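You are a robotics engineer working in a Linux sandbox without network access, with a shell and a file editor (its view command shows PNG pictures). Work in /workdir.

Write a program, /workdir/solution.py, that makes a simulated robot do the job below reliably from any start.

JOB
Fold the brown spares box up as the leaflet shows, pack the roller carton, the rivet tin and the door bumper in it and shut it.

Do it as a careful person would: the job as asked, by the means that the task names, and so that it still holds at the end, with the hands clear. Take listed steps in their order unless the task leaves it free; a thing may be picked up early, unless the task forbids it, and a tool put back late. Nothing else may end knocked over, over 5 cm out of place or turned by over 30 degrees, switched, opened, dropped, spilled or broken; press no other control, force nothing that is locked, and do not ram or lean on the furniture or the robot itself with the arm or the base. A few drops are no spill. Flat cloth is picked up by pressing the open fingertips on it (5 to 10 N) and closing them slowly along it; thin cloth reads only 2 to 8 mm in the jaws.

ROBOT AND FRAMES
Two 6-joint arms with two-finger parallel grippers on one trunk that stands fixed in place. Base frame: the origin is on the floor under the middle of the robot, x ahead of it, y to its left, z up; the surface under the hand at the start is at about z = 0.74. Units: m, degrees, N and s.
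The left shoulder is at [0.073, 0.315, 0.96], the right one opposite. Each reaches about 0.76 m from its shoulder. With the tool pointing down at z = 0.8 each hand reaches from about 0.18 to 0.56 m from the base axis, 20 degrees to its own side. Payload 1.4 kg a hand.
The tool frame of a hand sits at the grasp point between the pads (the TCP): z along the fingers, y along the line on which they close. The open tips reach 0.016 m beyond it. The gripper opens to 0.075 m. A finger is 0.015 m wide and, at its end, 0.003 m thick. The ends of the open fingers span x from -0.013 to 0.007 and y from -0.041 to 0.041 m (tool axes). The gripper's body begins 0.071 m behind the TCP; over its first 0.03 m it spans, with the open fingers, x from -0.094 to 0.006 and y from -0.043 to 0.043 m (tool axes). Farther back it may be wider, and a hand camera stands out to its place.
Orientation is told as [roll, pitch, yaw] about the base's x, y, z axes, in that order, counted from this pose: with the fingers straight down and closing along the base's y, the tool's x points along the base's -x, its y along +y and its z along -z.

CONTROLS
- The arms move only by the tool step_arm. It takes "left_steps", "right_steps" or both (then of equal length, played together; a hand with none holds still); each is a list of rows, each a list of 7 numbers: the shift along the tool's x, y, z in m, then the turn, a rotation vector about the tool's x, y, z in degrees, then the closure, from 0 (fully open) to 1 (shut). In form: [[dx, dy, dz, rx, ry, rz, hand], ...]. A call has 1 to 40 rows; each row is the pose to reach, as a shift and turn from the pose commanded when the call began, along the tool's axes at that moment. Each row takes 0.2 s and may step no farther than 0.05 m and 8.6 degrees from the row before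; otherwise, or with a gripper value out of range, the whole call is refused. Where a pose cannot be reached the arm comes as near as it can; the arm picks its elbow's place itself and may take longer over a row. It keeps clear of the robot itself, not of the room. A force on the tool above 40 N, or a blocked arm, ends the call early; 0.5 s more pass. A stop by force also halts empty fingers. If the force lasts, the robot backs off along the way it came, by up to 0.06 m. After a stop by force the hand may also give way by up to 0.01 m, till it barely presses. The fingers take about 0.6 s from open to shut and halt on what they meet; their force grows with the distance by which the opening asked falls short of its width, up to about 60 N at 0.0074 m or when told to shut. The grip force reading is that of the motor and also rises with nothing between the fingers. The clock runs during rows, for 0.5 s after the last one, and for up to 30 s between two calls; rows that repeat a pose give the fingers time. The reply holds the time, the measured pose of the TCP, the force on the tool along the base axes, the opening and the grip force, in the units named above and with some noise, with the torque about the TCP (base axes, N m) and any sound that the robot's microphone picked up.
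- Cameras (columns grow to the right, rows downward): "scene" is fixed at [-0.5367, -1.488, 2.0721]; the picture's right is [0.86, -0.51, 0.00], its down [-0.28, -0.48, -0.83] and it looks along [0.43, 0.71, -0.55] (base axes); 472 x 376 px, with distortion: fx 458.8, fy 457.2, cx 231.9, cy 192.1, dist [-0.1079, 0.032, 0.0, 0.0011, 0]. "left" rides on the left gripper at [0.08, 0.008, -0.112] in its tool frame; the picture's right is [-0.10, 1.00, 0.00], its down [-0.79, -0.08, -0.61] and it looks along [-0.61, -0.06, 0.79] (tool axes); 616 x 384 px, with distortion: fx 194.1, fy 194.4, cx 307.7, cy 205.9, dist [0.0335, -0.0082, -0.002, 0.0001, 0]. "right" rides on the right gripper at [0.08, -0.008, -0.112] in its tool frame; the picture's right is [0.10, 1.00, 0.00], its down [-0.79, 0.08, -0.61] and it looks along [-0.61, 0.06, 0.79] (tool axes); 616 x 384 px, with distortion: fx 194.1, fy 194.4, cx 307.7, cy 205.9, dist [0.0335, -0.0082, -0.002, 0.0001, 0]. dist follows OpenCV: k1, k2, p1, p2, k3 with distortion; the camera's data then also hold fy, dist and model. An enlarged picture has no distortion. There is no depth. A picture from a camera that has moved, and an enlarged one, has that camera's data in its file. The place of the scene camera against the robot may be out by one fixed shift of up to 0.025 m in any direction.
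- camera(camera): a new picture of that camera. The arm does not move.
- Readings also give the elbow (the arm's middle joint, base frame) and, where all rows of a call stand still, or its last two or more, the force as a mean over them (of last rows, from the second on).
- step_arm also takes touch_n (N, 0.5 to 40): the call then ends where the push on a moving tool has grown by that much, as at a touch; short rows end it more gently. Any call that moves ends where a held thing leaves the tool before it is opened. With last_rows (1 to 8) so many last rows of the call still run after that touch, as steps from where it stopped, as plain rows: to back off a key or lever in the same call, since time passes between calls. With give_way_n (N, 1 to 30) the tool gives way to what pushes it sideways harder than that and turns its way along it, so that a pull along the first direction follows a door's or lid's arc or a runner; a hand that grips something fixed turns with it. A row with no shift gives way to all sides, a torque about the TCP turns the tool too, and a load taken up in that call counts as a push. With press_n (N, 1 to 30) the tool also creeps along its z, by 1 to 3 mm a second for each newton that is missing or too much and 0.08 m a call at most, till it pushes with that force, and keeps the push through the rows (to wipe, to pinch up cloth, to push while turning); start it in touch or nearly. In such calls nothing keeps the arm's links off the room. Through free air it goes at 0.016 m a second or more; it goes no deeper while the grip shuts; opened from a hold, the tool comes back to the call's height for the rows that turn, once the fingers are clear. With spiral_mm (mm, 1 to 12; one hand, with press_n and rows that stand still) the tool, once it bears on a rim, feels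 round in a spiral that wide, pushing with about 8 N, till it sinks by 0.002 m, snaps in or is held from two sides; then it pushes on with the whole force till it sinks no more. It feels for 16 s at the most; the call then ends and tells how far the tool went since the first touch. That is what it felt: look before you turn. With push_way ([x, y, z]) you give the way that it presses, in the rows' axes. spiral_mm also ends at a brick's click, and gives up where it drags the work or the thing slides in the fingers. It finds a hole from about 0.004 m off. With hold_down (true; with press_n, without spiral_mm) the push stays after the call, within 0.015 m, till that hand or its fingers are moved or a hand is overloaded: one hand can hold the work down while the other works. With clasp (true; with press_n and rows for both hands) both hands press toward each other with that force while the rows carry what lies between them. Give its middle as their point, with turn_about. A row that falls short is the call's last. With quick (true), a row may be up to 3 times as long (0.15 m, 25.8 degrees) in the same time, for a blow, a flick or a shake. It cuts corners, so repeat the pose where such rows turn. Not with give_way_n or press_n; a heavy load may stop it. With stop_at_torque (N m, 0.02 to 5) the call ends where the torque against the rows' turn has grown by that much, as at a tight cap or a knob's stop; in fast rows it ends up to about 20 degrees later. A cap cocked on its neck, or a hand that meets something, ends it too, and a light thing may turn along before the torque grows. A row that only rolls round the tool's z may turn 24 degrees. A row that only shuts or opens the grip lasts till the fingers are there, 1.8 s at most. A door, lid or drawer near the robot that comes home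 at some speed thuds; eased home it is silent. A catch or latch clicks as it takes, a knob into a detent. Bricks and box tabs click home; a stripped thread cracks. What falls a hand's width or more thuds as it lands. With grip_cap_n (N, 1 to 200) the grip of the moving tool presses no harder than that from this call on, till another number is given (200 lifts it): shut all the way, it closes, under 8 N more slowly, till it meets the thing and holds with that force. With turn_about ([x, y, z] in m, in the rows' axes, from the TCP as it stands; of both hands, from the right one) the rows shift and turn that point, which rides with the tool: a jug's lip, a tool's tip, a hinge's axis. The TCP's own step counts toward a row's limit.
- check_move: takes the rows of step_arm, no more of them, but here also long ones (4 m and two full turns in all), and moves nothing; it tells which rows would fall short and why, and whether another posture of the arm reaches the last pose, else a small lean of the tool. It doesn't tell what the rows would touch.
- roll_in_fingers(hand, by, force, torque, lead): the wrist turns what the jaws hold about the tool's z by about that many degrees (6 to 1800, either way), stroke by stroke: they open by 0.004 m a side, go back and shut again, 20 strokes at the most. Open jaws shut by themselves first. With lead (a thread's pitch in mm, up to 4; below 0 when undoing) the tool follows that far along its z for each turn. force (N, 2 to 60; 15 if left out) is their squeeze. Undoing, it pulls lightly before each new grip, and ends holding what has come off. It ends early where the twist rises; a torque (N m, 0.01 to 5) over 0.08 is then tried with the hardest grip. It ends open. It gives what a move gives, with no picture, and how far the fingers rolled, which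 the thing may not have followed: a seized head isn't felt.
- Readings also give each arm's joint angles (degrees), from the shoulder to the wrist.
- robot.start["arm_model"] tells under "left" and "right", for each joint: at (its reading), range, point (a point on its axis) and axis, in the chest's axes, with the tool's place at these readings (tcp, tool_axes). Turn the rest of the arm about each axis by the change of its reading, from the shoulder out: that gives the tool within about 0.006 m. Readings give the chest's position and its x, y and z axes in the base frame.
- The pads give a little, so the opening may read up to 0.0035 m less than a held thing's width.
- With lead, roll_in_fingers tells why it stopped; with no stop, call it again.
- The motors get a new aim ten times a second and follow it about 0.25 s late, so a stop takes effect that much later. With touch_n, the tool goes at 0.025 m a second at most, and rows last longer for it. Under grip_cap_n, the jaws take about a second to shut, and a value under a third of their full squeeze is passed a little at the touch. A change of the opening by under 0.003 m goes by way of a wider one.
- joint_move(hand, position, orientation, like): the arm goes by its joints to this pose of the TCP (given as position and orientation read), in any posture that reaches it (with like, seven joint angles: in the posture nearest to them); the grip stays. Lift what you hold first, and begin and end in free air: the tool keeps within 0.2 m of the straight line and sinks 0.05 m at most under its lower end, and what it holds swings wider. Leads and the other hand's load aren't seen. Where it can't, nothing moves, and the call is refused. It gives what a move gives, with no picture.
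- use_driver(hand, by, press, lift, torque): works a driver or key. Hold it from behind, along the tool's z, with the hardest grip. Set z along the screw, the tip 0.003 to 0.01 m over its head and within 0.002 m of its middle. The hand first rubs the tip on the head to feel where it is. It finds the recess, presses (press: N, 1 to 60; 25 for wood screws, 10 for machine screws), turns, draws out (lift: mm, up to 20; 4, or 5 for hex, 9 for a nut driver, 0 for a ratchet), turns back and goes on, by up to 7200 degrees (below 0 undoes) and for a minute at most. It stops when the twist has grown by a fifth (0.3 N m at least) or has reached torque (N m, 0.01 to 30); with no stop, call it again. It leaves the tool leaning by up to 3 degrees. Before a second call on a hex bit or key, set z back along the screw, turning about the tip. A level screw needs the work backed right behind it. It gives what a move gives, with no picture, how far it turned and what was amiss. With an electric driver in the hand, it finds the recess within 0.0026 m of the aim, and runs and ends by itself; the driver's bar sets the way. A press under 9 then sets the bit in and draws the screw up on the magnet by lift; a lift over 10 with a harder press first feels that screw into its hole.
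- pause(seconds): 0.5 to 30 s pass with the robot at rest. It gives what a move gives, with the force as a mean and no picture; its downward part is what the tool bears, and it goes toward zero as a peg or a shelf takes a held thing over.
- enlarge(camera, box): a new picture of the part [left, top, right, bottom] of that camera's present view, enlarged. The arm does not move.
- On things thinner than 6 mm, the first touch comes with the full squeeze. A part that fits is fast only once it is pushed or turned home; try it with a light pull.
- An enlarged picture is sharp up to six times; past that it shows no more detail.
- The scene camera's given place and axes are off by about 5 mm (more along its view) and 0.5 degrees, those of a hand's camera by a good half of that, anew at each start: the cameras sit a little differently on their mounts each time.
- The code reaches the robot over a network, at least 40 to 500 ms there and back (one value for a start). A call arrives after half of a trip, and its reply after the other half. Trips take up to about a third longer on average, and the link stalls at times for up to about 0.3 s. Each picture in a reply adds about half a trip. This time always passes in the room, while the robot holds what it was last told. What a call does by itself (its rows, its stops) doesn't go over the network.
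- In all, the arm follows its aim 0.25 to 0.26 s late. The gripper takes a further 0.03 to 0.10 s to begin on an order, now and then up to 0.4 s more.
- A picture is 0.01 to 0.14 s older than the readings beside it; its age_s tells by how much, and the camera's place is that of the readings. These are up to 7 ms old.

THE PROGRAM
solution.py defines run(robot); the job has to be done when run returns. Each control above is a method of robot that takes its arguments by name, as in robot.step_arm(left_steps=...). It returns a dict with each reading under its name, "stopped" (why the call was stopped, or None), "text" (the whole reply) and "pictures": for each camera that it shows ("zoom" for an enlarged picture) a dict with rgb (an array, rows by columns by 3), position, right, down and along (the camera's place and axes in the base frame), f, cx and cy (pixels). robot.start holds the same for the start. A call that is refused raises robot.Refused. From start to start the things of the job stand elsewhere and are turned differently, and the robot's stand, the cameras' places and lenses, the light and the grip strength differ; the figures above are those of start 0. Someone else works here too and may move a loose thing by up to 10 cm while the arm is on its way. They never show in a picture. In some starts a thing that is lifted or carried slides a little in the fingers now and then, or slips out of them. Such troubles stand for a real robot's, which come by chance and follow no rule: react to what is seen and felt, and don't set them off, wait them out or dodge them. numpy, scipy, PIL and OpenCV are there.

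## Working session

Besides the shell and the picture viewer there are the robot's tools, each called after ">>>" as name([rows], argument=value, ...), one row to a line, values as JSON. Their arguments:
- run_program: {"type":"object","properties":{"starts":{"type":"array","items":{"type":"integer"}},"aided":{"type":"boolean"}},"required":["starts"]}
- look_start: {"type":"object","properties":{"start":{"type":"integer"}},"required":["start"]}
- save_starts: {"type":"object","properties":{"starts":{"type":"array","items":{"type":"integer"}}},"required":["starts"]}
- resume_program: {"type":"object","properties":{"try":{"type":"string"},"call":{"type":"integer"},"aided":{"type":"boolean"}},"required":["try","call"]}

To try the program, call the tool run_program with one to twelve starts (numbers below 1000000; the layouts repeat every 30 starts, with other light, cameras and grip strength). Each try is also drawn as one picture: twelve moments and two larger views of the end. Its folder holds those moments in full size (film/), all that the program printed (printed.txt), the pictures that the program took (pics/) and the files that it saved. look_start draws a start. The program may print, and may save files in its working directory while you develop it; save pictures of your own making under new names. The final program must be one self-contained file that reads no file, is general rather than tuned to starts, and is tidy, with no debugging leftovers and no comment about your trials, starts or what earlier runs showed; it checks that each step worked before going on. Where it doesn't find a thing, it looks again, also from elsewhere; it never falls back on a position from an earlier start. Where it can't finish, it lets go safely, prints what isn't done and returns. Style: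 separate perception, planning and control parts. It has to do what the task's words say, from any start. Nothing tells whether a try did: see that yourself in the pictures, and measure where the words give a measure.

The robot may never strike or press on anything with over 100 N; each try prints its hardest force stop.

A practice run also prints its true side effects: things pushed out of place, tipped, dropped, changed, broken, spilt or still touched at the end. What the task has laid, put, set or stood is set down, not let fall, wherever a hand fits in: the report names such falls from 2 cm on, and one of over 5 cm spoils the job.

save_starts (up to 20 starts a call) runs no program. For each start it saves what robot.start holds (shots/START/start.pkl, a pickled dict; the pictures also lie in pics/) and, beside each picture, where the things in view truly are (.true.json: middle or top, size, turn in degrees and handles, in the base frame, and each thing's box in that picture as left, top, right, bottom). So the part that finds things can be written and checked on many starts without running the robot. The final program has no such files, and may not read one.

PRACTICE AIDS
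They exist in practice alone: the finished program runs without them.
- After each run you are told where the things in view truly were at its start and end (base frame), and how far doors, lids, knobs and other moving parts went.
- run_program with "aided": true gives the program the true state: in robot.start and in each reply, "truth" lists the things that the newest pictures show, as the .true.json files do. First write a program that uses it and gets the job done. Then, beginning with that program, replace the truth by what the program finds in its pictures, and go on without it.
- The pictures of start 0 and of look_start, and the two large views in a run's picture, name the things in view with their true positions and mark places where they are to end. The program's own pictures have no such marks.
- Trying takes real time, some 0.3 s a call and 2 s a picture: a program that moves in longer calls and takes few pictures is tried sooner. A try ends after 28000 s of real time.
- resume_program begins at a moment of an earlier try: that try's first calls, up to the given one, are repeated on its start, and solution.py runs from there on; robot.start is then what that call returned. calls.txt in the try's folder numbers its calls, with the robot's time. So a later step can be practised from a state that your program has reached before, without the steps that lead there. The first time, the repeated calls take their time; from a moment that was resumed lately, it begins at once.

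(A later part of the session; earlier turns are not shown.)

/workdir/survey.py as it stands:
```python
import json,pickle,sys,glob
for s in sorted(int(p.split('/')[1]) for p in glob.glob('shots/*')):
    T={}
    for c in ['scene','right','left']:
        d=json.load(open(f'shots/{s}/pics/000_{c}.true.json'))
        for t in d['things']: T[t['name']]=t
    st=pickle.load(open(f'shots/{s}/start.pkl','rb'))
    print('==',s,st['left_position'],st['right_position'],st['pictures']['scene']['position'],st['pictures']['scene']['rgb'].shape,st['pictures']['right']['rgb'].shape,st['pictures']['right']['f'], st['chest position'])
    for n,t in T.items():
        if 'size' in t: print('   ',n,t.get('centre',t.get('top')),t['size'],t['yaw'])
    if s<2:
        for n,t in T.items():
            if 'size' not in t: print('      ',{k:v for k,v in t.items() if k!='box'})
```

View /tmp/m.png

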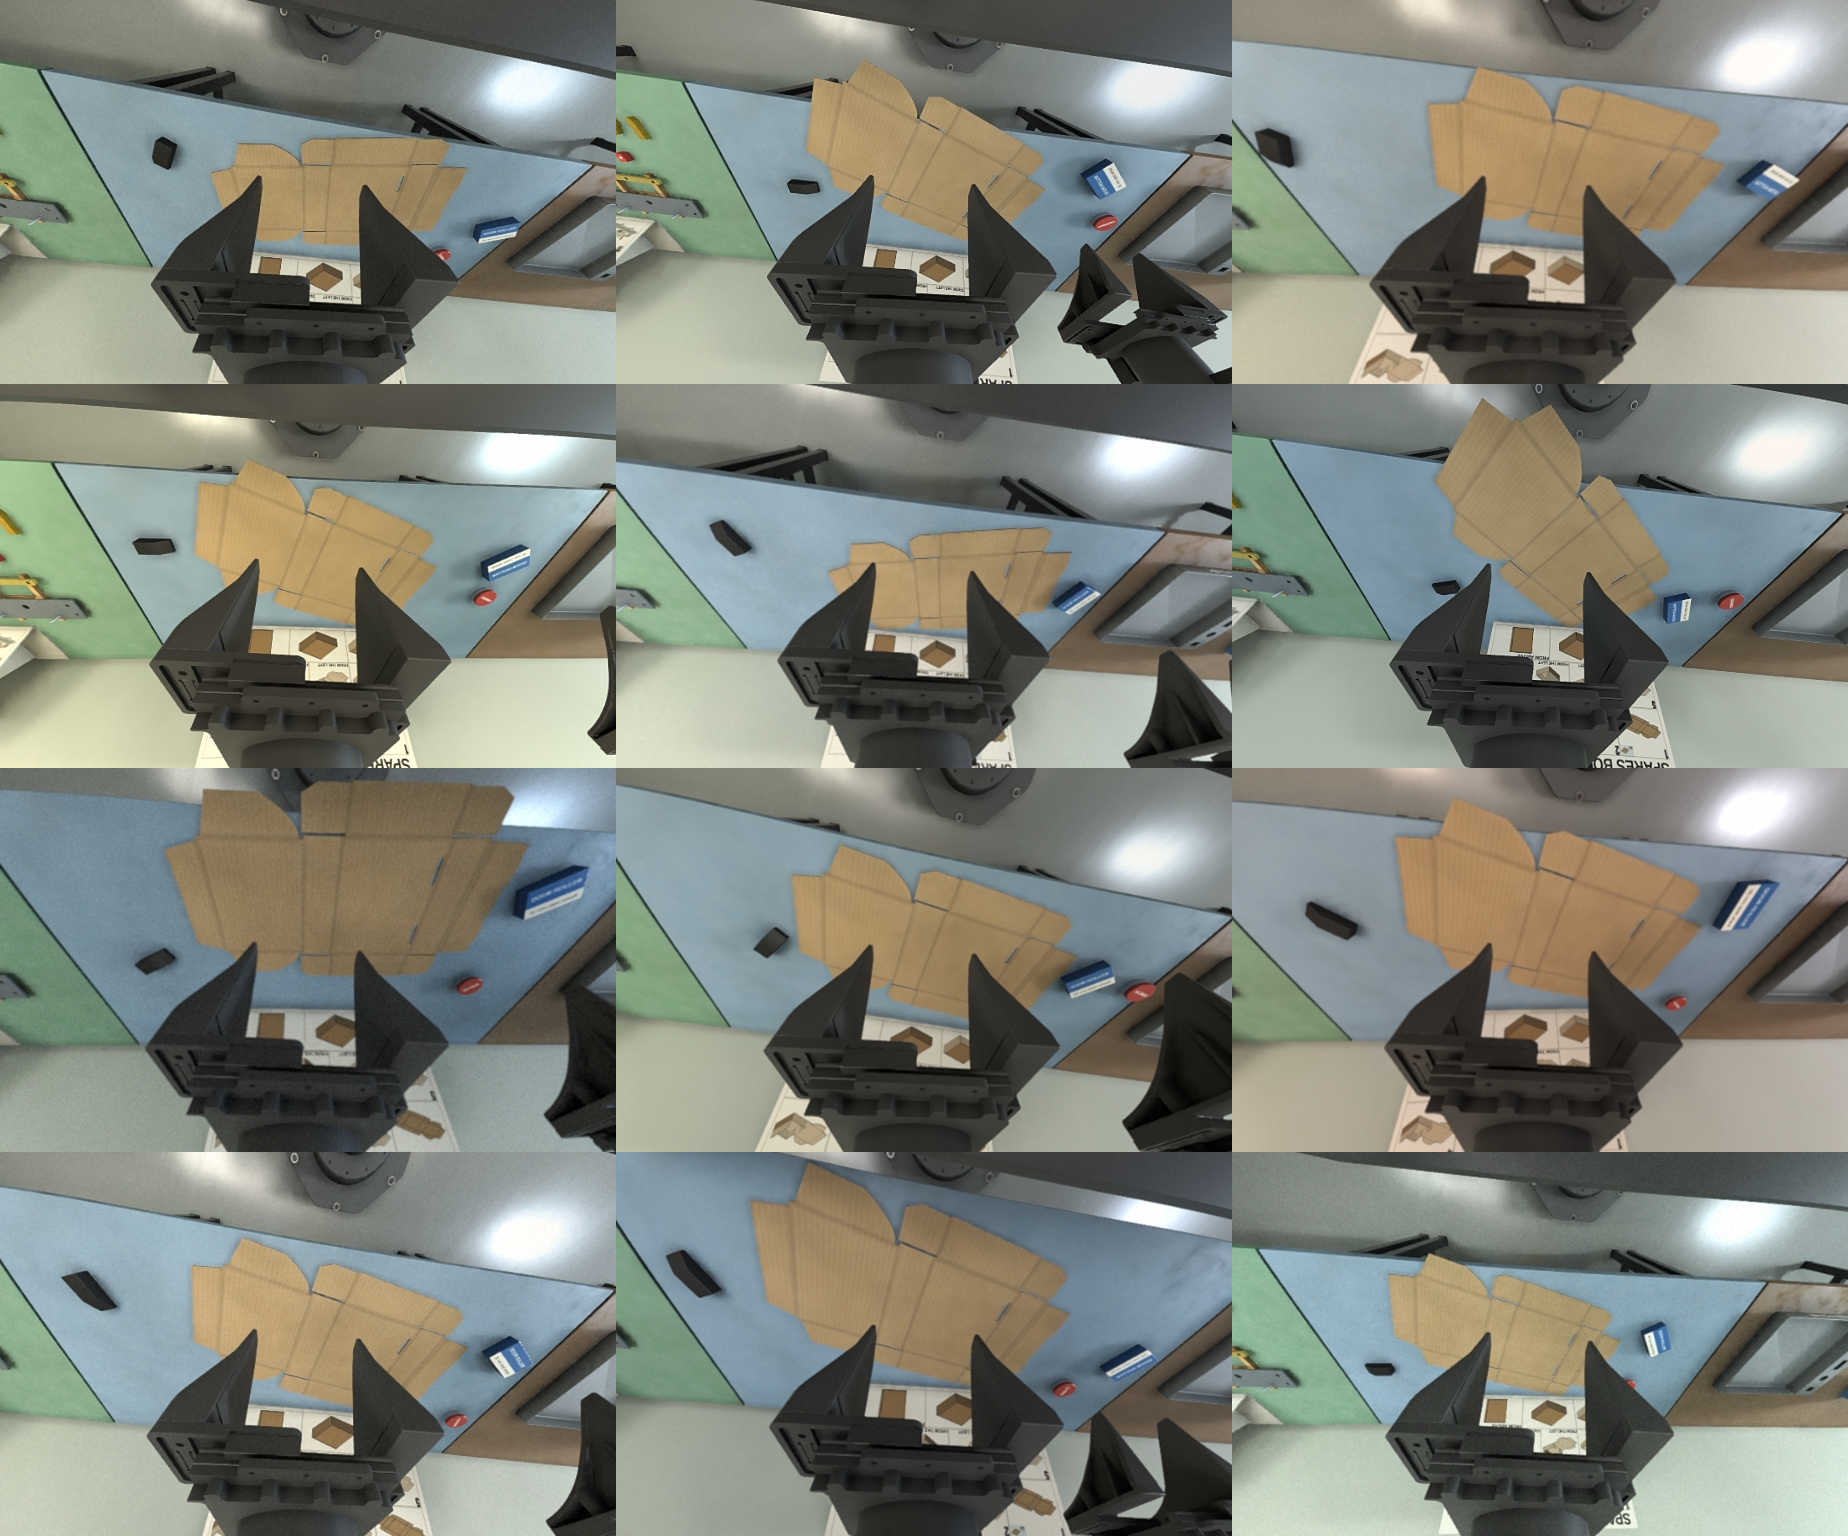

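View /tmp/m2.png

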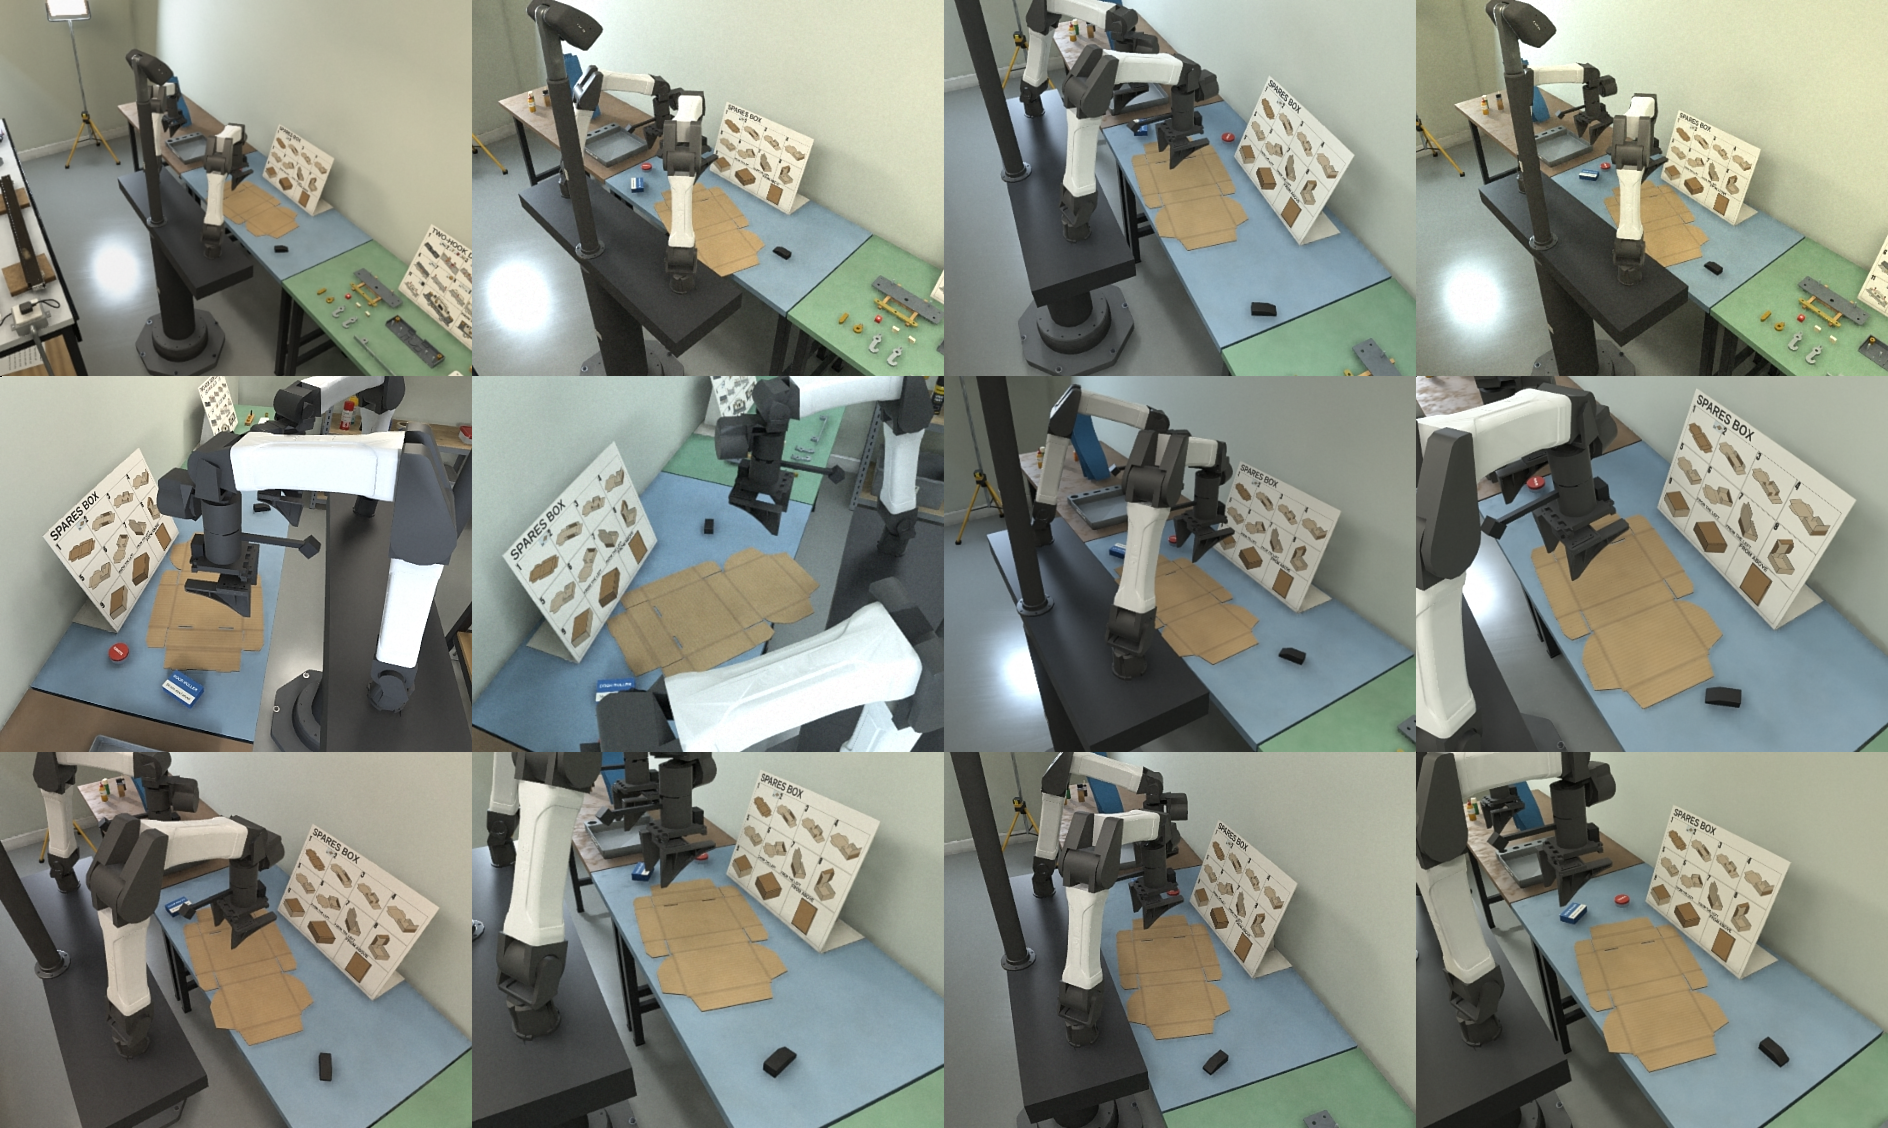

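```bash
cd /workdir && cat > solution.py <<'E'
def run(robot):
    r = robot.enlarge(camera="scene", box=[235,5,445,260])
    print({k:(v if k not in('pictures','text') else 0) for k,v in r.items()})
    print({k:(v if k!='rgb' else v.shape) for k,v in r['pictures']['zoom'].items()})
    for b in ([255,20,345,110],[320,70,410,160],[360,90,445,175],[245,70,335,160],[305,115,395,205],[240,105,330,195],[290,160,380,250]):
        robot.enlarge(camera="scene", box=b)
    print([a for a in dir(robot) if not a.startswith('_')])
E
```

```text
(no output)
```

>>> run_program(starts=[7], aided=true)

```text
start 7: the program ran to its end; ended at 5 s after 8 calls; force stops 0; side effects: none; picture: runs/002_start7/film.png
truly, at the start (base frame, m): brown spares box middle [0.452, 0.001, 0.741], turned 173.0 degrees; roller carton middle [0.432, 0.239, 0.751], turned 137.0 degrees; brown spares box inside top [0.452, -0.001, 0.743], turned 173.0 degrees; rivet tin middle [0.436, 0.351, 0.75], turned -103.0 degrees; door bumper middle [0.469, -0.365, 0.75], turned -42.0 degrees; brown spares box right back ear middle [0.323, -0.087, 0.741], turned to 0.0 degrees (shut 90.0, open 0.0); brown spares box right front ear middle [0.348, 0.117, 0.741], turned to -0.0 degrees (shut 90.0, open 0.0); brown spares box right lid wing middle [0.321, -0.189, 0.741], turned to 0.0 degrees (shut 90.0, open 0.0); brown spares box back wall middle [0.44, -0.102, 0.741], turned to -0.0 degrees (shut 90.0, open 0.0); brown spares box right side middle [0.335, 0.015, 0.741], turned to 0.0 degrees (shut 90.0, open 0.0); brown spares box lid middle [0.428, -0.199, 0.741], turned to 0.0 degrees (shut 90.0, open 0.0); brown spares box front wall middle [0.465, 0.103, 0.741],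 turned to -0.0 degrees (shut 90.0, open 0.0); brown spares box wall top middle [0.469, 0.133, 0.741], turned to -0.0 degrees (shut 90.0, open 0.0); brown spares box inner wall middle [0.472, 0.162, 0.741], turned to -0.0 degrees (shut 90.0, open 0.0); brown spares box lid flap middle [0.416, -0.292, 0.741], turned to 0.0 degrees (shut 90.0, open 0.0); brown spares box left back ear middle [0.557, -0.115, 0.741], turned to 0.0 degrees (shut 90.0, open 0.0)
truly, at the end (base frame, m): brown spares box middle [0.452, 0.001, 0.741], turned 173.0 degrees; roller carton middle [0.432, 0.239, 0.751], turned 137.0 degrees; brown spares box inside top [0.452, -0.001, 0.743], turned 173.0 degrees; rivet tin middle [0.436, 0.351, 0.75], turned -103.0 degrees; door bumper middle [0.469, -0.365, 0.75], turned -42.0 degrees; brown spares box right back ear middle [0.323, -0.087, 0.741], turned to 0.0 degrees (shut 90.0, open 0.0); brown spares box right front ear middle [0.348, 0.117, 0.741], turned to -0.0 degrees (shut 90.0, open 0.0); brown spares box right lid wing middle [0.321, -0.189, 0.741], turned to 0.0 degrees (shut 90.0, open 0.0); brown spares box back wall middle [0.44, -0.102, 0.741], turned to -0.0 degrees (shut 90.0, open 0.0); brown spares box right side middle [0.335, 0.015, 0.741], turned to 0.0 degrees (shut 90.0, open 0.0); brown spares box lid middle [0.428, -0.199, 0.741], turned to 0.0 degrees (shut 90.0, open 0.0); brown spares box front wall middle [0.465, 0.103, 0.741], turned to -0.0 degrees (shut 90.0, open 0.0); brown spares box wall top middle [0.469, 0.133, 0.741], turned to -0.0 degrees (shut 90.0, open 0.0); brown spares box inner wall middle [0.472, 0.162, 0.741], turned to -0.0 degrees (shut 90.0, open 0.0); brown spares box lid flap middle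 [0.416, -0.292, 0.741], turned to 0.0 degrees (shut 90.0, open 0.0); brown spares box left back ear middle [0.557, -0.115, 0.741], turned to 0.0 degrees (shut 90.0, open 0.0)
truly, parts that move: brown spares box right back ear turns from 90 (shut) to 0 (open) degrees: 0 at the start, 0 to 0 on the way, 0 at the end; brown spares box right front ear turns from 90 (shut) to 0 (open) degrees: -0 at the start, -0 to -0 on the way, -0 at the end; brown spares box right lid wing turns from 90 (shut) to 0 (open) degrees: 0 at the start, 0 to 0 on the way, 0 at the end; brown spares box back wall turns from 90 (shut) to 0 (open) degrees: -0 at the start, -0 to -0 on the way, -0 at the end; brown spares box right side turns from 90 (shut) to 0 (open) degrees: 0 at the start, 0 to 0 on the way, 0 at the end; brown spares box lid turns from 90 (shut) to 0 (open) degrees: 0 at the start, 0 to 0 on the way, 0 at the end; brown spares box front wall turns from 90 (shut) to 0 (open) degrees: -0 at the start, -0 to -0 on the way, -0 at the end; brown spares box wall top turns from 90 (shut) to 0 (open) degrees: -0 at the start, -0 to -0 on the way, -0 at the end
: 'turns', 'axis': [-0.99, 0.12, 0.0], 'pivot': [0.325, -0.057, 0.741], 'now': 0.0, 'shut_open': [90.0, 0.0]}, {'name': 'brown spares box right front ear', 'centre': [0.348, 0.117, 0.741], 'handles': [[0.355, 0.139, 0.741]], 'moves': 'turns', 'axis': [0.99, -0.12, 0.0], 'pivot': [0.343, 0.088, 0.741], 'now': -0.0, 'shut_open': [90.0, 0.0]}, {'name': 'brown spares box right lid wing', 'centre': [0.321, -0.189, 0.741], 'handles': [[0.303, -0.199, 0.741]], 'moves': 'turns', 'axis': [0.12, 0.99, 0.0], 'pivot': [0.341, -0.188, 0.741], 'now': 0.0, 'shut_open': [90.0, 0.0]}, {'name': 'brown spares box back wall', 'centre': [0.44,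 -0.102, 0.741], 'moves': 'turns', 'axis': [-0.99, 0.12, 0.0], 'pivot': [0.443, -0.075, 0.741], 'now': -0.0, 'shut_open': [90.0, 0.0]}, {'name': 'brown spares box right side', 'centre': [0.335, 0.015, 0.741], 'moves': 'turns', 'axis': [0.12, 0.99, 0.0], 'pivot': [0.361, 0.012, 0.741], 'now': 0.0, 'shut_open': [90.0, 0.0]}, {'name': 'brown spares box lid', 'centre': [0.428, -0.199, 0.741], 'moves': 'turns', 'axis': [-0.99, 0.12, 0.0], 'pivot': [0.436, -0.128, 0.741], 'now': 0.0, 'shut_open': [90.0, 0.0]}, {'name': 'brown spares box front wall', 'centre': [0.465, 0.103, 0.741], 'moves': 'turns', 'axis': [0.99, -0.12, 0.0], 'pivot': [0.462, 0.077, 0.741], 'now': -0.0, 'shut_open': [90.0, 0.0]}, {'name': 'brown spares box wall top', 'centre': [0.469, 0.133, 0.741], 'moves': 'turns', 'axis': [0.99, -0.12, 0.0], 'pivot': [0.468, 0.129, 0.741], 'now': -0.0, 'shut_open': [90.0, 0.0]}, {'name': 'brown spares box inner wall', 'centre': [0.472, 0.162, 0.741], 'handles': [[0.474, 0.18, 0.741]], 'moves': 'turns', 'axis': [0.99, -0.12, 0.0], 'pivot': [0.469, 0.136, 0.741], 'now': -0.0, 'shut_open': [90.0, 0.0]}, {'name': 'brown spares box lid flap', 'centre': [0.416, -0.292, 0.741], 'handles': [[0.414, -0.307, 0.741]], 'moves': 'turns', 'axis': [-0.99, 0.12, 0.0], 'pivot': [0.419, -0.27, 0.741], 'now': 0.0, 'shut_open': [90.0, 0.0]}, {'name': 'brown spares box left back ear', 'centre': [0.557, -0.115, 0.741], 'handles': [[0.544, -0.137, 0.741]], 'moves': 'turns', 'axis': [-0.99, 0.12, 0.0], 'pivot': [0.561, -0.086, 0.741], 'now': 0.0, 'shut_open': [90.0, 0.0]}], 'pictures': 0}
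{'position': array([ 0.1792, -0.5906,  1.4864]), 'right': array([ 0.8421, -0.5394,  0.    ]), 'down': array([-0.4086, -0.6379, -0.6527]), 'along': array([ 0.3521,  0.5496, -0.7576]), 'f': 645.5, 'cx': 112.3, 'cy': 277.1, 'age_s': 0.106, 'rgb': (376, 472, 3)}
['Refused', 'start']
```

>>> save_starts(starts=[20,21,22,23,24,25,26,27,28,29])

```text
shots/20: start.pkl, pics/000_scene.true.json, pics/000_right.true.json, pics/000_left.true.json
shots/21: start.pkl, pics/000_scene.true.json, pics/000_right.true.json, pics/000_left.true.json
shots/22: start.pkl, pics/000_scene.true.json, pics/000_right.true.json, pics/000_left.true.json
shots/23: start.pkl, pics/000_scene.true.json, pics/000_right.true.json, pics/000_left.true.json
shots/24: start.pkl, pics/000_scene.true.json, pics/000_right.true.json, pics/000_left.true.json
shots/25: start.pkl, pics/000_scene.true.json, pics/000_right.true.json, pics/000_left.true.json
shots/26: start.pkl, pics/000_scene.true.json, pics/000_right.true.json, pics/000_left.true.json
shots/27: start.pkl, pics/000_scene.true.json, pics/000_right.true.json, pics/000_left.true.json
shots/28: start.pkl, pics/000_scene.true.json, pics/000_right.true.json, pics/000_left.true.json
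shots/29: start.pkl, pics/000_scene.true.json, pics/000_right.true.json, pics/000_left.true.json
```

```bash
cd /workdir && ls runs/002_start7 runs/002_start7/*/; cat runs/002_start7/calls.txt; python3 survey.py | grep -v inside | awk '/== 20/{p=1} p'; python3 -c "
from PIL import Image
import glob
fs=sorted(glob.glob('runs/002_start7/pics/*zoom*.png'))
W=Image.new('RGB',(472*4,376*2))
for i,f in enumerate(fs):
    W.paste(Image.open(f),((i%4)*472,(i//4)*376))
W.save('/tmp/m.png')
"
```

```text
runs/002_start7:
calls.txt
film
film.png
pics
printed.txt
solution.py

runs/002_start7/film/:
00_0s.png
01_0s.png
02_0s.png
03_0s.png
04_0s.png
05_0s.png
06_5s.png
07_5s.png
08_5s.png
09_5s.png
10_5s.png
11_5s.png

runs/002_start7/pics/:
000_left.json
000_left.png
000_right.json
000_right.png
000_scene.json
000_scene.png
001_zoom.json
001_zoom.png
002_zoom.json
002_zoom.png
003_zoom.json
003_zoom.png
004_zoom.json
004_zoom.png
005_zoom.json
005_zoom.png
006_zoom.json
006_zoom.png
007_zoom.json
007_zoom.png
008_zoom.json
008_zoom.png
1 0.2 s enlarge
2 0.9 s enlarge
3 1.6 s enlarge
4 2.3 s enlarge
5 2.9 s enlarge
6 3.5 s enlarge
7 4.2 s enlarge
8 4.8 s enlarge
== 20 [0.3643, 0.1596, 0.9525] [0.3073, -0.131, 0.9522] [ 0.1946 -0.7859  1.3959] (376, 472, 3) (384, 616, 3) 194.1 [0.0002, -0.0001, 0.9601]
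    brown spares box [0.427, -0.011, 0.741] [0.183, 0.153, 0.003] 170.0
    roller carton [0.437, 0.292, 0.751] [0.075, 0.048, 0.022] 117.0
    rivet tin [0.338, 0.215, 0.75] [0.046, 0.046, 0.02] 88.0
    door bumper [0.522, -0.452, 0.75] [0.06, 0.026, 0.021] -127.0
== 21 [0.3213, 0.09, 0.9537] [0.3087, -0.126, 0.9527] [-0.0975 -0.7995  1.7046] (376, 472, 3) (384, 616, 3) 194.1 [-0.0, -0.0, 0.9601]
    brown spares box [0.451, -0.051, 0.741] [0.183, 0.153, 0.003] 179.0
    roller carton [0.547, 0.227, 0.751] [0.075, 0.048, 0.022] -30.0
    rivet tin [0.37, 0.223, 0.75] [0.046, 0.046, 0.02] 114.0
    door bumper [0.461, -0.438, 0.75] [0.06, 0.026, 0.021] 27.0
== 22 [0.2432, 0.4821, 1.0155] [0.3148, -0.114, 0.9528] [ 0.105  -0.6395  1.4684] (376, 472, 3) (384, 616, 3) 194.1 [-0.0, -0.0001, 0.9601]
    brown spares box [0.473, -0.009, 0.741] [0.183, 0.153, 0.003] 178.0
    roller carton [0.45, 0.348, 0.751] [0.075, 0.048, 0.022] 79.0
    rivet tin [0.642, 0.382, 0.75] [0.046, 0.046, 0.02] -172.0
    door bumper [0.427, -0.397, 0.75] [0.06, 0.026, 0.021] -164.0
== 23 [0.2702, 0.0385, 0.9532] [0.3111, -0.2468, 0.9518] [ 0.0595 -0.2981  1.7752] (376, 472, 3) (384, 616, 3) 194.1 [-0.0002, 0.0002, 0.9601]
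    brown spares box [0.317, -0.162, 0.741] [0.183, 0.153, 0.003] -161.0
    roller carton [0.335, 0.123, 0.751] [0.075, 0.048, 0.022] -13.0
    rivet tin [0.28, 0.221, 0.75] [0.046, 0.046, 0.02] 109.0
    door bumper [0.308, -0.559, 0.75] [0.06, 0.026, 0.021] 65.0
== 24 [0.3079, 0.1278, 0.9527] [0.2635, -0.0697, 0.9829] [ 0.2337 -0.6866  1.4803] (376, 472, 3) (384, 616, 3) 194.1 [0.0001, 0.0003, 0.96]
    brown spares box [0.443, 0.001, 0.741] [0.183, 0.153, 0.003] -176.0
    roller carton [0.434, 0.289, 0.751] [0.075, 0.048, 0.022] -118.0
    rivet tin [0.554, 0.323, 0.75] [0.046, 0.046, 0.02] -109.0
    door bumper [0.408, -0.417, 0.75] [0.06, 0.026, 0.021] 85.0
== 25 [0.282, 0.4382, 0.9496] [0.292, -0.1591, 1.0255] [-0.0497 -0.6999  1.4361] (376, 472, 3) (384, 616, 3) 194.1 [0.0001, -0.0, 0.96]
    brown spares box [0.446, -0.089, 0.741] [0.183, 0.153, 0.003] 152.0
    roller carton [0.343, 0.204, 0.751] [0.075, 0.048, 0.022] 69.0
    rivet tin [0.507, 0.201, 0.75] [0.046, 0.046, 0.02] 64.0
    door bumper [0.404, -0.511, 0.75] [0.06, 0.026, 0.021] 9.0
    grey care caddy [0.455, 0.491, 0.756] [0.283, 0.235, 0.032] -90.0
== 26 [0.2894, 0.4206, 0.9865] [0.34, -0.2007, 0.953] [-0.2163 -1.2942  1.9859] (376, 472, 3) (384, 616, 3) 194.1 [-0.0, -0.0001, 0.96]
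    brown spares box [0.314, -0.112, 0.741] [0.183, 0.153, 0.003] 178.0
    roller carton [0.38, 0.159, 0.751] [0.075, 0.048, 0.022] 49.0
    rivet tin [0.564, 0.236, 0.75] [0.046, 0.046, 0.02] 179.0
    door bumper [0.345, -0.556, 0.75] [0.06, 0.026, 0.021] -97.0
    leaflet [0.602, -0.123, 0.885] [0.42, 0.136, 0.29] -91.0
    grey care caddy [0.355, 0.541, 0.756] [0.283, 0.235, 0.032] -90.0
== 27 [0.3548, 0.172, 0.9522] [0.2535, -0.1011, 1.012] [-0.1408 -1.0112  1.4986] (376, 472, 3) (384, 616, 3) 194.1 [0.0001, 0.0, 0.96]
    brown spares box [0.32, 0.006, 0.741] [0.183, 0.153, 0.003] 174.0
    roller carton [0.273, 0.268, 0.751] [0.075, 0.048, 0.022] 130.0
    rivet tin [0.463, 0.252, 0.75] [0.046, 0.046, 0.02] 6.0
    door bumper [0.46, -0.371, 0.75] [0.06, 0.026, 0.021] 15.0
== 28 [0.2598, 0.0728, 1.0073] [0.2776, -0.1854, 1.0277] [ 0.0623 -0.7417  1.4974] (376, 472, 3) (384, 616, 3) 194.1 [-0.0001, -0.0002, 0.9599]
    brown spares box [0.36, -0.114, 0.741] [0.183, 0.153, 0.003] -176.0
    roller carton [0.285, 0.165, 0.751] [0.075, 0.048, 0.022] -125.0
    rivet tin [0.395, 0.184, 0.75] [0.046, 0.046, 0.02] 75.0
    door bumper [0.532, -0.436, 0.75] [0.06, 0.026, 0.021] -45.0
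== 29 [0.3178, 0.1023, 0.9732] [0.35, -0.181, 0.952] [-0.2305  1.21    1.7116] (376, 472, 3) (384, 616, 3) 194.1 [0.0001, -0.0001, 0.96]
    brown spares box [0.364, -0.069, 0.741] [0.183, 0.153, 0.003] 173.0
    roller carton [0.438, 0.257, 0.751] [0.075, 0.048, 0.022] 17.0
    rivet tin [0.244, 0.129, 0.75] [0.046, 0.046, 0.02] -16.0
    door bumper [0.317, -0.451, 0.75] [0.06, 0.026, 0.021] 31.0
```

View /tmp/m.png

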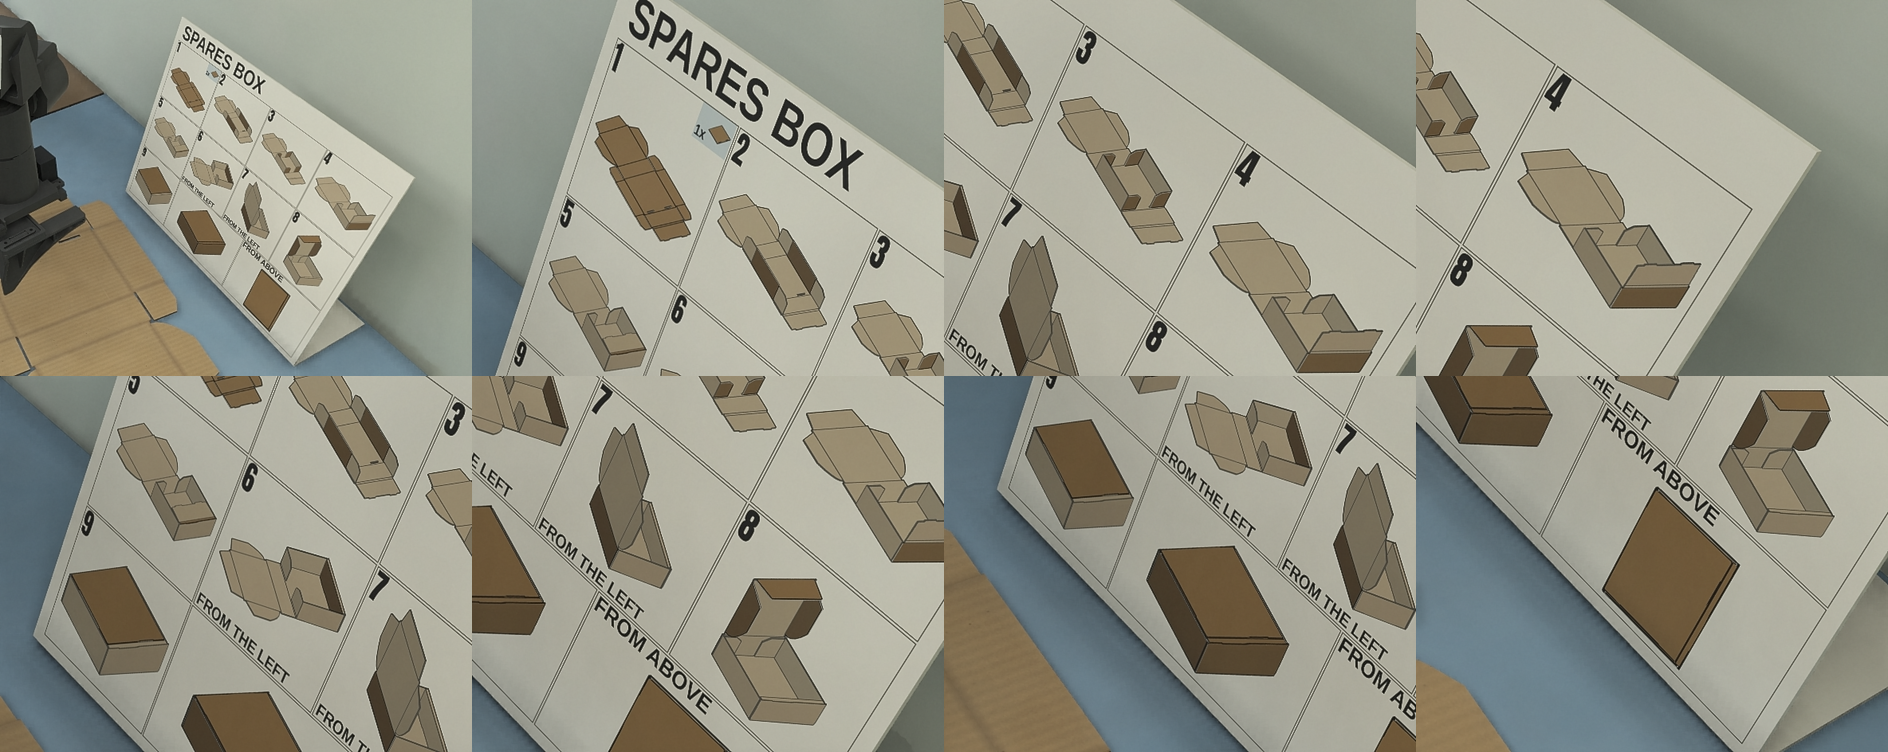

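```bash
cd /workdir && which gcc g++ cc clang; python3 -c "
import pkgutil
print([m.name for m in pkgutil.iter_modules() if 'site-packages' in str(m.module_finder)])"
cat > lib0.py <<'E'
import numpy as np
from scipy.spatial.transform import Rotation as Rot
R0=np.diag([-1.,1,-1])
def rpy(o): return Rot.from_euler('xyz',o,degrees=True).as_matrix()@R0
def to_rpy(R): return Rot.from_matrix(R@R0).as_euler('xyz',degrees=True)
class Ctl:
    def __init__(s,robot):
        s.robot=robot; s.r=robot.start
        s.cmd={h:(np.array(s.r[h+'_position']),rpy(s.r[h+'_orientation']),0.) for h in('left','right')}
    def rows(s,h,way,step,ang):
        p0,Ra,g0=s.cmd[h]; p,R,g=p0,Ra,g0; out=[]
        for (p1,R1,g1) in way:
            p1=np.array(p1,float); w=Rot.from_matrix(R.T@R1).as_rotvec()
            n=max(1,int(np.ceil(max(np.linalg.norm(p1-p)/step,np.degrees(np.linalg.norm(w))/ang))))
            for i in range(1,n+1):
                out.append((p+(p1-p)*i/n,R@Rot.from_rotvec(w*i/n).as_matrix(),g1))
            p,R,g=p1,R1,g1
        return out
    def move(s,step=0.04,ang=8,kw={},**ways):
        P={h:s.rows(h,w,step,ang) for h,w in ways.items()}
        n=max(map(len,P.values()))
        for h in P: P[h]+= [P[h][-1]]*(n-len(P[h]))
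        for i in range(0,n,40):
            a={}
            for h in P:
                p0,Ra,_=s.cmd[h]
                a[h+'_steps']=[[*map(float,Ra.T@(p-p0)),*map(float,Rot.from_matrix(Ra.T@R).as_rotvec(degrees=True)),float(g)] for p,R,g in P[h][i:i+40]]
                s.cmd[h]=P[h][i:i+40][-1]
            s.r=s.robot.step_arm(**a,**kw)
            if s.r['stopped']: print('STOP',s.r['stopped']); break
        return s.r
E
cat > solution.py <<'E'
import os,sys,time,pickle
def run(robot):
    print(os.getcwd(), os.listdir('.'), os.path.exists('/workdir/lib0.py'))
    from lib0 import Ctl,rpy,np
    c=Ctl(robot)
    t=time.time()
    r=c.move(left=[([0.35,0.22,0.90],rpy([0,0,0]),0)],right=[([0.40,-0.1,0.86],rpy([0,0,0]),1)])
    print(time.time()-t, r['text'], list(r), list(r['pictures']), len(r.get('truth',[])))
E
```

```text
['OpenGL', 'PIL', 'absl', 'etils', 'fsspec', 'glfw', 'importlib_resources', 'mujoco', 'numpy', 'scipy', 'typing_extensions', 'zipp']which: no gcc in (/usr/local/sbin:/usr/local/bin:/usr/sbin:/usr/bin:/sbin:/bin)
which: no g++ in (/usr/local/sbin:/usr/local/bin:/usr/sbin:/usr/bin:/sbin:/bin)
which: no cc in (/usr/local/sbin:/usr/local/bin:/usr/sbin:/usr/bin:/sbin:/bin)
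which: no clang in (/usr/local/sbin:/usr/local/bin:/usr/sbin:/usr/bin:/sbin:/bin)
```

>>> run_program(starts=[7], aided=true)

```text
start 7: the program crashed; ended at 0 s after 0 calls; force stops 0; side effects: none; picture: runs/004_start7/film.png
truly, at the start (base frame, m): brown spares box middle [0.452, 0.001, 0.741], turned 173.0 degrees; roller carton middle [0.432, 0.239, 0.751], turned 137.0 degrees; brown spares box inside top [0.452, -0.001, 0.743], turned 173.0 degrees; rivet tin middle [0.436, 0.351, 0.75], turned -103.0 degrees; door bumper middle [0.469, -0.365, 0.75], turned -42.0 degrees; brown spares box right back ear middle [0.323, -0.087, 0.741], turned to 0.0 degrees (shut 90.0, open 0.0); brown spares box right front ear middle [0.348, 0.117, 0.741], turned to -0.0 degrees (shut 90.0, open 0.0); brown spares box right lid wing middle [0.321, -0.189, 0.741], turned to 0.0 degrees (shut 90.0, open 0.0); brown spares box back wall middle [0.44, -0.102, 0.741], turned to -0.0 degrees (shut 90.0, open 0.0); brown spares box right side middle [0.335, 0.015, 0.741], turned to 0.0 degrees (shut 90.0, open 0.0); brown spares box lid middle [0.428, -0.199, 0.741], turned to 0.0 degrees (shut 90.0, open 0.0); brown spares box front wall middle [0.465, 0.103, 0.741], turned to -0.0 degrees (shut 90.0, open 0.0); brown spares box wall top middle [0.469, 0.133, 0.741], turned to -0.0 degrees (shut 90.0, open 0.0); brown spares box inner wall middle [0.472, 0.162, 0.741], turned to -0.0 degrees (shut 90.0, open 0.0); brown spares box lid flap middle [0.416, -0.292, 0.741], turned to 0.0 degrees (shut 90.0, open 0.0); brown spares box left back ear middle [0.557, -0.115, 0.741], turned to 0.0 degrees (shut 90.0, open 0.0)
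truly, at the end (base frame, m): brown spares box middle [0.452, 0.001, 0.741], turned 173.0 degrees; roller carton middle [0.432, 0.239, 0.751], turned 137.0 degrees; brown spares box inside top [0.452, -0.001, 0.743], turned 173.0 degrees; rivet tin middle [0.436, 0.351, 0.75], turned -103.0 degrees; door bumper middle [0.469, -0.365, 0.75], turned -42.0 degrees; brown spares box right back ear middle [0.323, -0.087, 0.741], turned to 0.0 degrees (shut 90.0, open 0.0); brown spares box right front ear middle [0.348, 0.117, 0.741], turned to -0.0 degrees (shut 90.0, open 0.0); brown spares box right lid wing middle [0.321, -0.189, 0.741], turned to 0.0 degrees (shut 90.0, open 0.0); brown spares box back wall middle [0.44, -0.102, 0.741], turned to -0.0 degrees (shut 90.0, open 0.0); brown spares box right side middle [0.335, 0.015, 0.741], turned to 0.0 degrees (shut 90.0, open 0.0); brown spares box lid middle [0.428, -0.199, 0.741], turned to 0.0 degrees (shut 90.0, open 0.0); brown spares box front wall middle [0.465, 0.103, 0.741], turned to -0.0 degrees (shut 90.0, open 0.0); brown spares box wall top middle [0.469, 0.133, 0.741], turned to -0.0 degrees (shut 90.0, open 0.0); brown spares box inner wall middle [0.472, 0.162, 0.741], turned to -0.0 degrees (shut 90.0, open 0.0); brown spares box lid flap middle [0.416, -0.292, 0.741], turned to 0.0 degrees (shut 90.0, open 0.0); brown spares box left back ear middle [0.557, -0.115, 0.741], turned to 0.0 degrees (shut 90.0, open 0.0)
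truly, parts that move: brown spares box right back ear turns from 90 (shut) to 0 (open) degrees: 0 at the start, 0 to 0 on the way, 0 at the end; brown spares box right front ear turns from 90 (shut) to 0 (open) degrees: -0 at the start, -0 to -0 on the way, -0 at the end; brown spares box right lid wing turns from 90 (shut) to 0 (open) degrees: 0 at the start, 0 to 0 on the way, 0 at the end; brown spares box back wall turns from 90 (shut) to 0 (open) degrees: -0 at the start, -0 to -0 on the way, -0 at the end; brown spares box right side turns from 90 (shut) to 0 (open) degrees: 0 at the start, 0 to 0 on the way, 0 at the end; brown spares box lid turns from 90 (shut) to 0 (open) degrees: 0 at the start, 0 to 0 on the way, 0 at the end; brown spares box front wall turns from 90 (shut) to 0 (open) degrees: -0 at the start, -0 to -0 on the way, -0 at the end; brown spares box wall top turns from 90 (shut) to 0 (open) degrees: -0 at the start, -0 to -0 on the way, -0 at the end
/workdir/runs/004_start7 ['.link', 'solution.py', 'printed.txt', 'pics'] True
Traceback (most recent call last):
  File "solution.py", line 4, in run
    from lib0 import Ctl,rpy,np
ModuleNotFoundError: No module named 'lib0'
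```

```bash
cd /workdir && cat > solution.py <<'E'
import os,sys,time,pickle
sys.path.insert(0,'/workdir')
def run(robot):
    from lib0 import Ctl,rpy,np
    c=Ctl(robot)
    L=[]
    def keep(r): L.append(r); return r
    t=time.time()
    r=keep(c.move(left=[([0.35,0.32,0.95],rpy([0,0,0]),0)],right=[([0.30,-0.5,0.95],rpy([0,0,-40]),1)]))
    print(time.time()-t, r['text'], list(r), list(r['pictures']), len(r.get('truth',[])))
    t=time.time()
    keep(robot.camera(camera='scene'));print(time.time()-t)
    for b in ([130,130,320,345],[135,140,235,220],[200,140,300,220],[150,200,250,280],[215,195,315,275],[180,260,280,340],[225,245,325,325]):
        keep(robot.enlarge(camera="scene", box=b))
    print(time.time()-t)
    keep(robot.camera(camera='right'));keep(robot.camera(camera='left'))
    pickle.dump(L,open('L.pkl','wb'))
E
```

```text
(no output)
```

>>> run_program(starts=[7], aided=true)

```text
start 7: the program ran to its end; ended at 10 s after 11 calls; force stops 0; side effects: none; picture: runs/005_start7/film.png
truly, at the start (base frame, m): brown spares box middle [0.452, 0.001, 0.741], turned 173.0 degrees; roller carton middle [0.432, 0.239, 0.751], turned 137.0 degrees; brown spares box inside top [0.452, -0.001, 0.743], turned 173.0 degrees; rivet tin middle [0.436, 0.351, 0.75], turned -103.0 degrees; door bumper middle [0.469, -0.365, 0.75], turned -42.0 degrees; brown spares box right back ear middle [0.323, -0.087, 0.741], turned to 0.0 degrees (shut 90.0, open 0.0); brown spares box right front ear middle [0.348, 0.117, 0.741], turned to -0.0 degrees (shut 90.0, open 0.0); brown spares box right lid wing middle [0.321, -0.189, 0.741], turned to 0.0 degrees (shut 90.0, open 0.0); brown spares box back wall middle [0.44, -0.102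, 0.741], turned to -0.0 degrees (shut 90.0, open 0.0); brown spares box right side middle [0.335, 0.015, 0.741], turned to 0.0 degrees (shut 90.0, open 0.0); brown spares box lid middle [0.428, -0.199, 0.741], turned to 0.0 degrees (shut 90.0, open 0.0); brown spares box front wall middle [0.465, 0.103, 0.741], turned to -0.0 degrees (shut 90.0, open 0.0); brown spares box wall top middle [0.469, 0.133, 0.741], turned to -0.0 degrees (shut 90.0, open 0.0); brown spares box inner wall middle [0.472, 0.162, 0.741], turned to -0.0 degrees (shut 90.0, open 0.0); brown spares box lid flap middle [0.416, -0.292, 0.741], turned to 0.0 degrees (shut 90.0, open 0.0); brown spares box left back ear middle [0.557, -0.115, 0.741], turned to 0.0 degrees (shut 90.0, open 0.0)
truly, at the end (base frame, m): brown spares box middle [0.452, 0.001, 0.741], turned 173.0 degrees; roller carton middle [0.432, 0.239, 0.751], turned 137.0 degrees; brown spares box inside top [0.452, -0.001, 0.743], turned 173.0 degrees; rivet tin middle [0.436, 0.351, 0.75], turned -103.0 degrees; door bumper middle [0.469, -0.365, 0.75], turned -42.0 degrees; brown spares box inner wall middle [0.472, 0.162, 0.741], turned to -0.0 degrees (shut 90.0, open 0.0); brown spares box right front ear middle [0.348, 0.117, 0.741], turned to -0.0 degrees (shut 90.0, open 0.0); strike plunger middle [0.375, -0.695, 0.745], turned -87.0 degrees; brown spares box wall top middle [0.469, 0.133, 0.741], turned to -0.0 degrees (shut 90.0, open 0.0); brown spares box lid flap middle [0.416, -0.292, 0.741], turned to 0.0 degrees (shut 90.0, open 0.0); brown spares box front wall middle [0.465, 0.103, 0.741], turned to -0.0 degrees (shut 90.0, open 0.0); drive hub middle [0.378, -0.745, 0.748], turned -95.0 degrees; brown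 spares box right lid wing middle [0.321, -0.189, 0.741], turned to 0.0 degrees (shut 90.0, open 0.0); brown spares box right side middle [0.335, 0.015, 0.741], turned to 0.0 degrees (shut 90.0, open 0.0); detent block middle [0.445, -0.77, 0.747], turned -86.0 degrees; lock hook middle [0.368, -0.809, 0.748], turned -86.0 degrees
truly, parts that move: brown spares box right back ear turns from 90 (shut) to 0 (open) degrees: 0 at the start, 0 to 0 on the way, 0 at the end; brown spares box right front ear turns from 90 (shut) to 0 (open) degrees: -0 at the start, -0 to -0 on the way, -0 at the end; brown spares box right lid wing turns from 90 (shut) to 0 (open) degrees: 0 at the start, 0 to 0 on the way, 0 at the end; brown spares box back wall turns from 90 (shut) to 0 (open) degrees: -0 at the start, -0 to -0 on the way, -0 at the end; brown spares box right side turns from 90 (shut) to 0 (open) degrees: 0 at the start, 0 to 0 on the way, 0 at the end; brown spares box lid turns from 90 (shut) to 0 (open) degrees: 0 at the start, 0 to 0 on the way, 0 at the end; brown spares box front wall turns from 90 (shut) to 0 (open) degrees: -0 at the start, -0 to -0 on the way, -0 at the end; brown spares box wall top turns from 90 (shut) to 0 (open) degrees: -0 at the start, -0 to -0 on the way, -0 at the end
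2.964616060256958 clock: 3.3
left_position: [0.3479, 0.3209, 0.95]
left_orientation: [0.2, -0.1, 0.5]
left_wrist_force: [-4.9, -0.9, -1.9]
left_ft_torque: [0.04, 0.04, 0.04]
left_opening: 0.075
left_grip_force: 0.1
left_joint angles: [-3.6, 13.4, 0.0, 96.3, 70.2, 90.2, -3.1]
left_elbow: [0.1411, 0.305, 1.217]
right_position: [0.2991, -0.4984, 0.9489]
right_orientation: [-0.4, -0.5, -40.3]
right_wrist_force: [-5.2, 4.8, -3.8]
right_ft_torque: [-0.13, -0.02, -0.09]
right_opening: 0.0
right_grip_force: 39.9
right_joint angles: [-39.6, 17.9, 0.0, 90.8, 70.8, 90.4, 0.7]
right_elbow: [0.1381, -0.3641, 1.2108]
left joints allow a turn about the tool's z of: [120.0, -130.0]
right joints allow a turn about the tool's z of: [120.0, -120.0]
chest position: [0.0001, -0.0001, 0.9599]
chest axes: [[1.0, 0.0, 0.0], [0.0, 1.0, 0.0], [0.0, 0.0, 1.0]] ['stopped', 'text', 'clock', 'left_position', 'left_orientation', 'left_wrist_force', 'left_ft_torque', 'left_opening', 'left_grip_force', 'left_joint angles', 'left_elbow', 'right_position', 'right_orientation', 'right_wrist_force', 'right_ft_torque', 'right_opening', 'right_grip_force', 'right_joint angles', 'right_elbow', "left joints allow a turn about the tool's z of", "right joints allow a turn about the tool's z of", 'chest position', 'chest axes', 'truth', 'pictures'] [] 16
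1.2839114665985107
9.008156538009644
```

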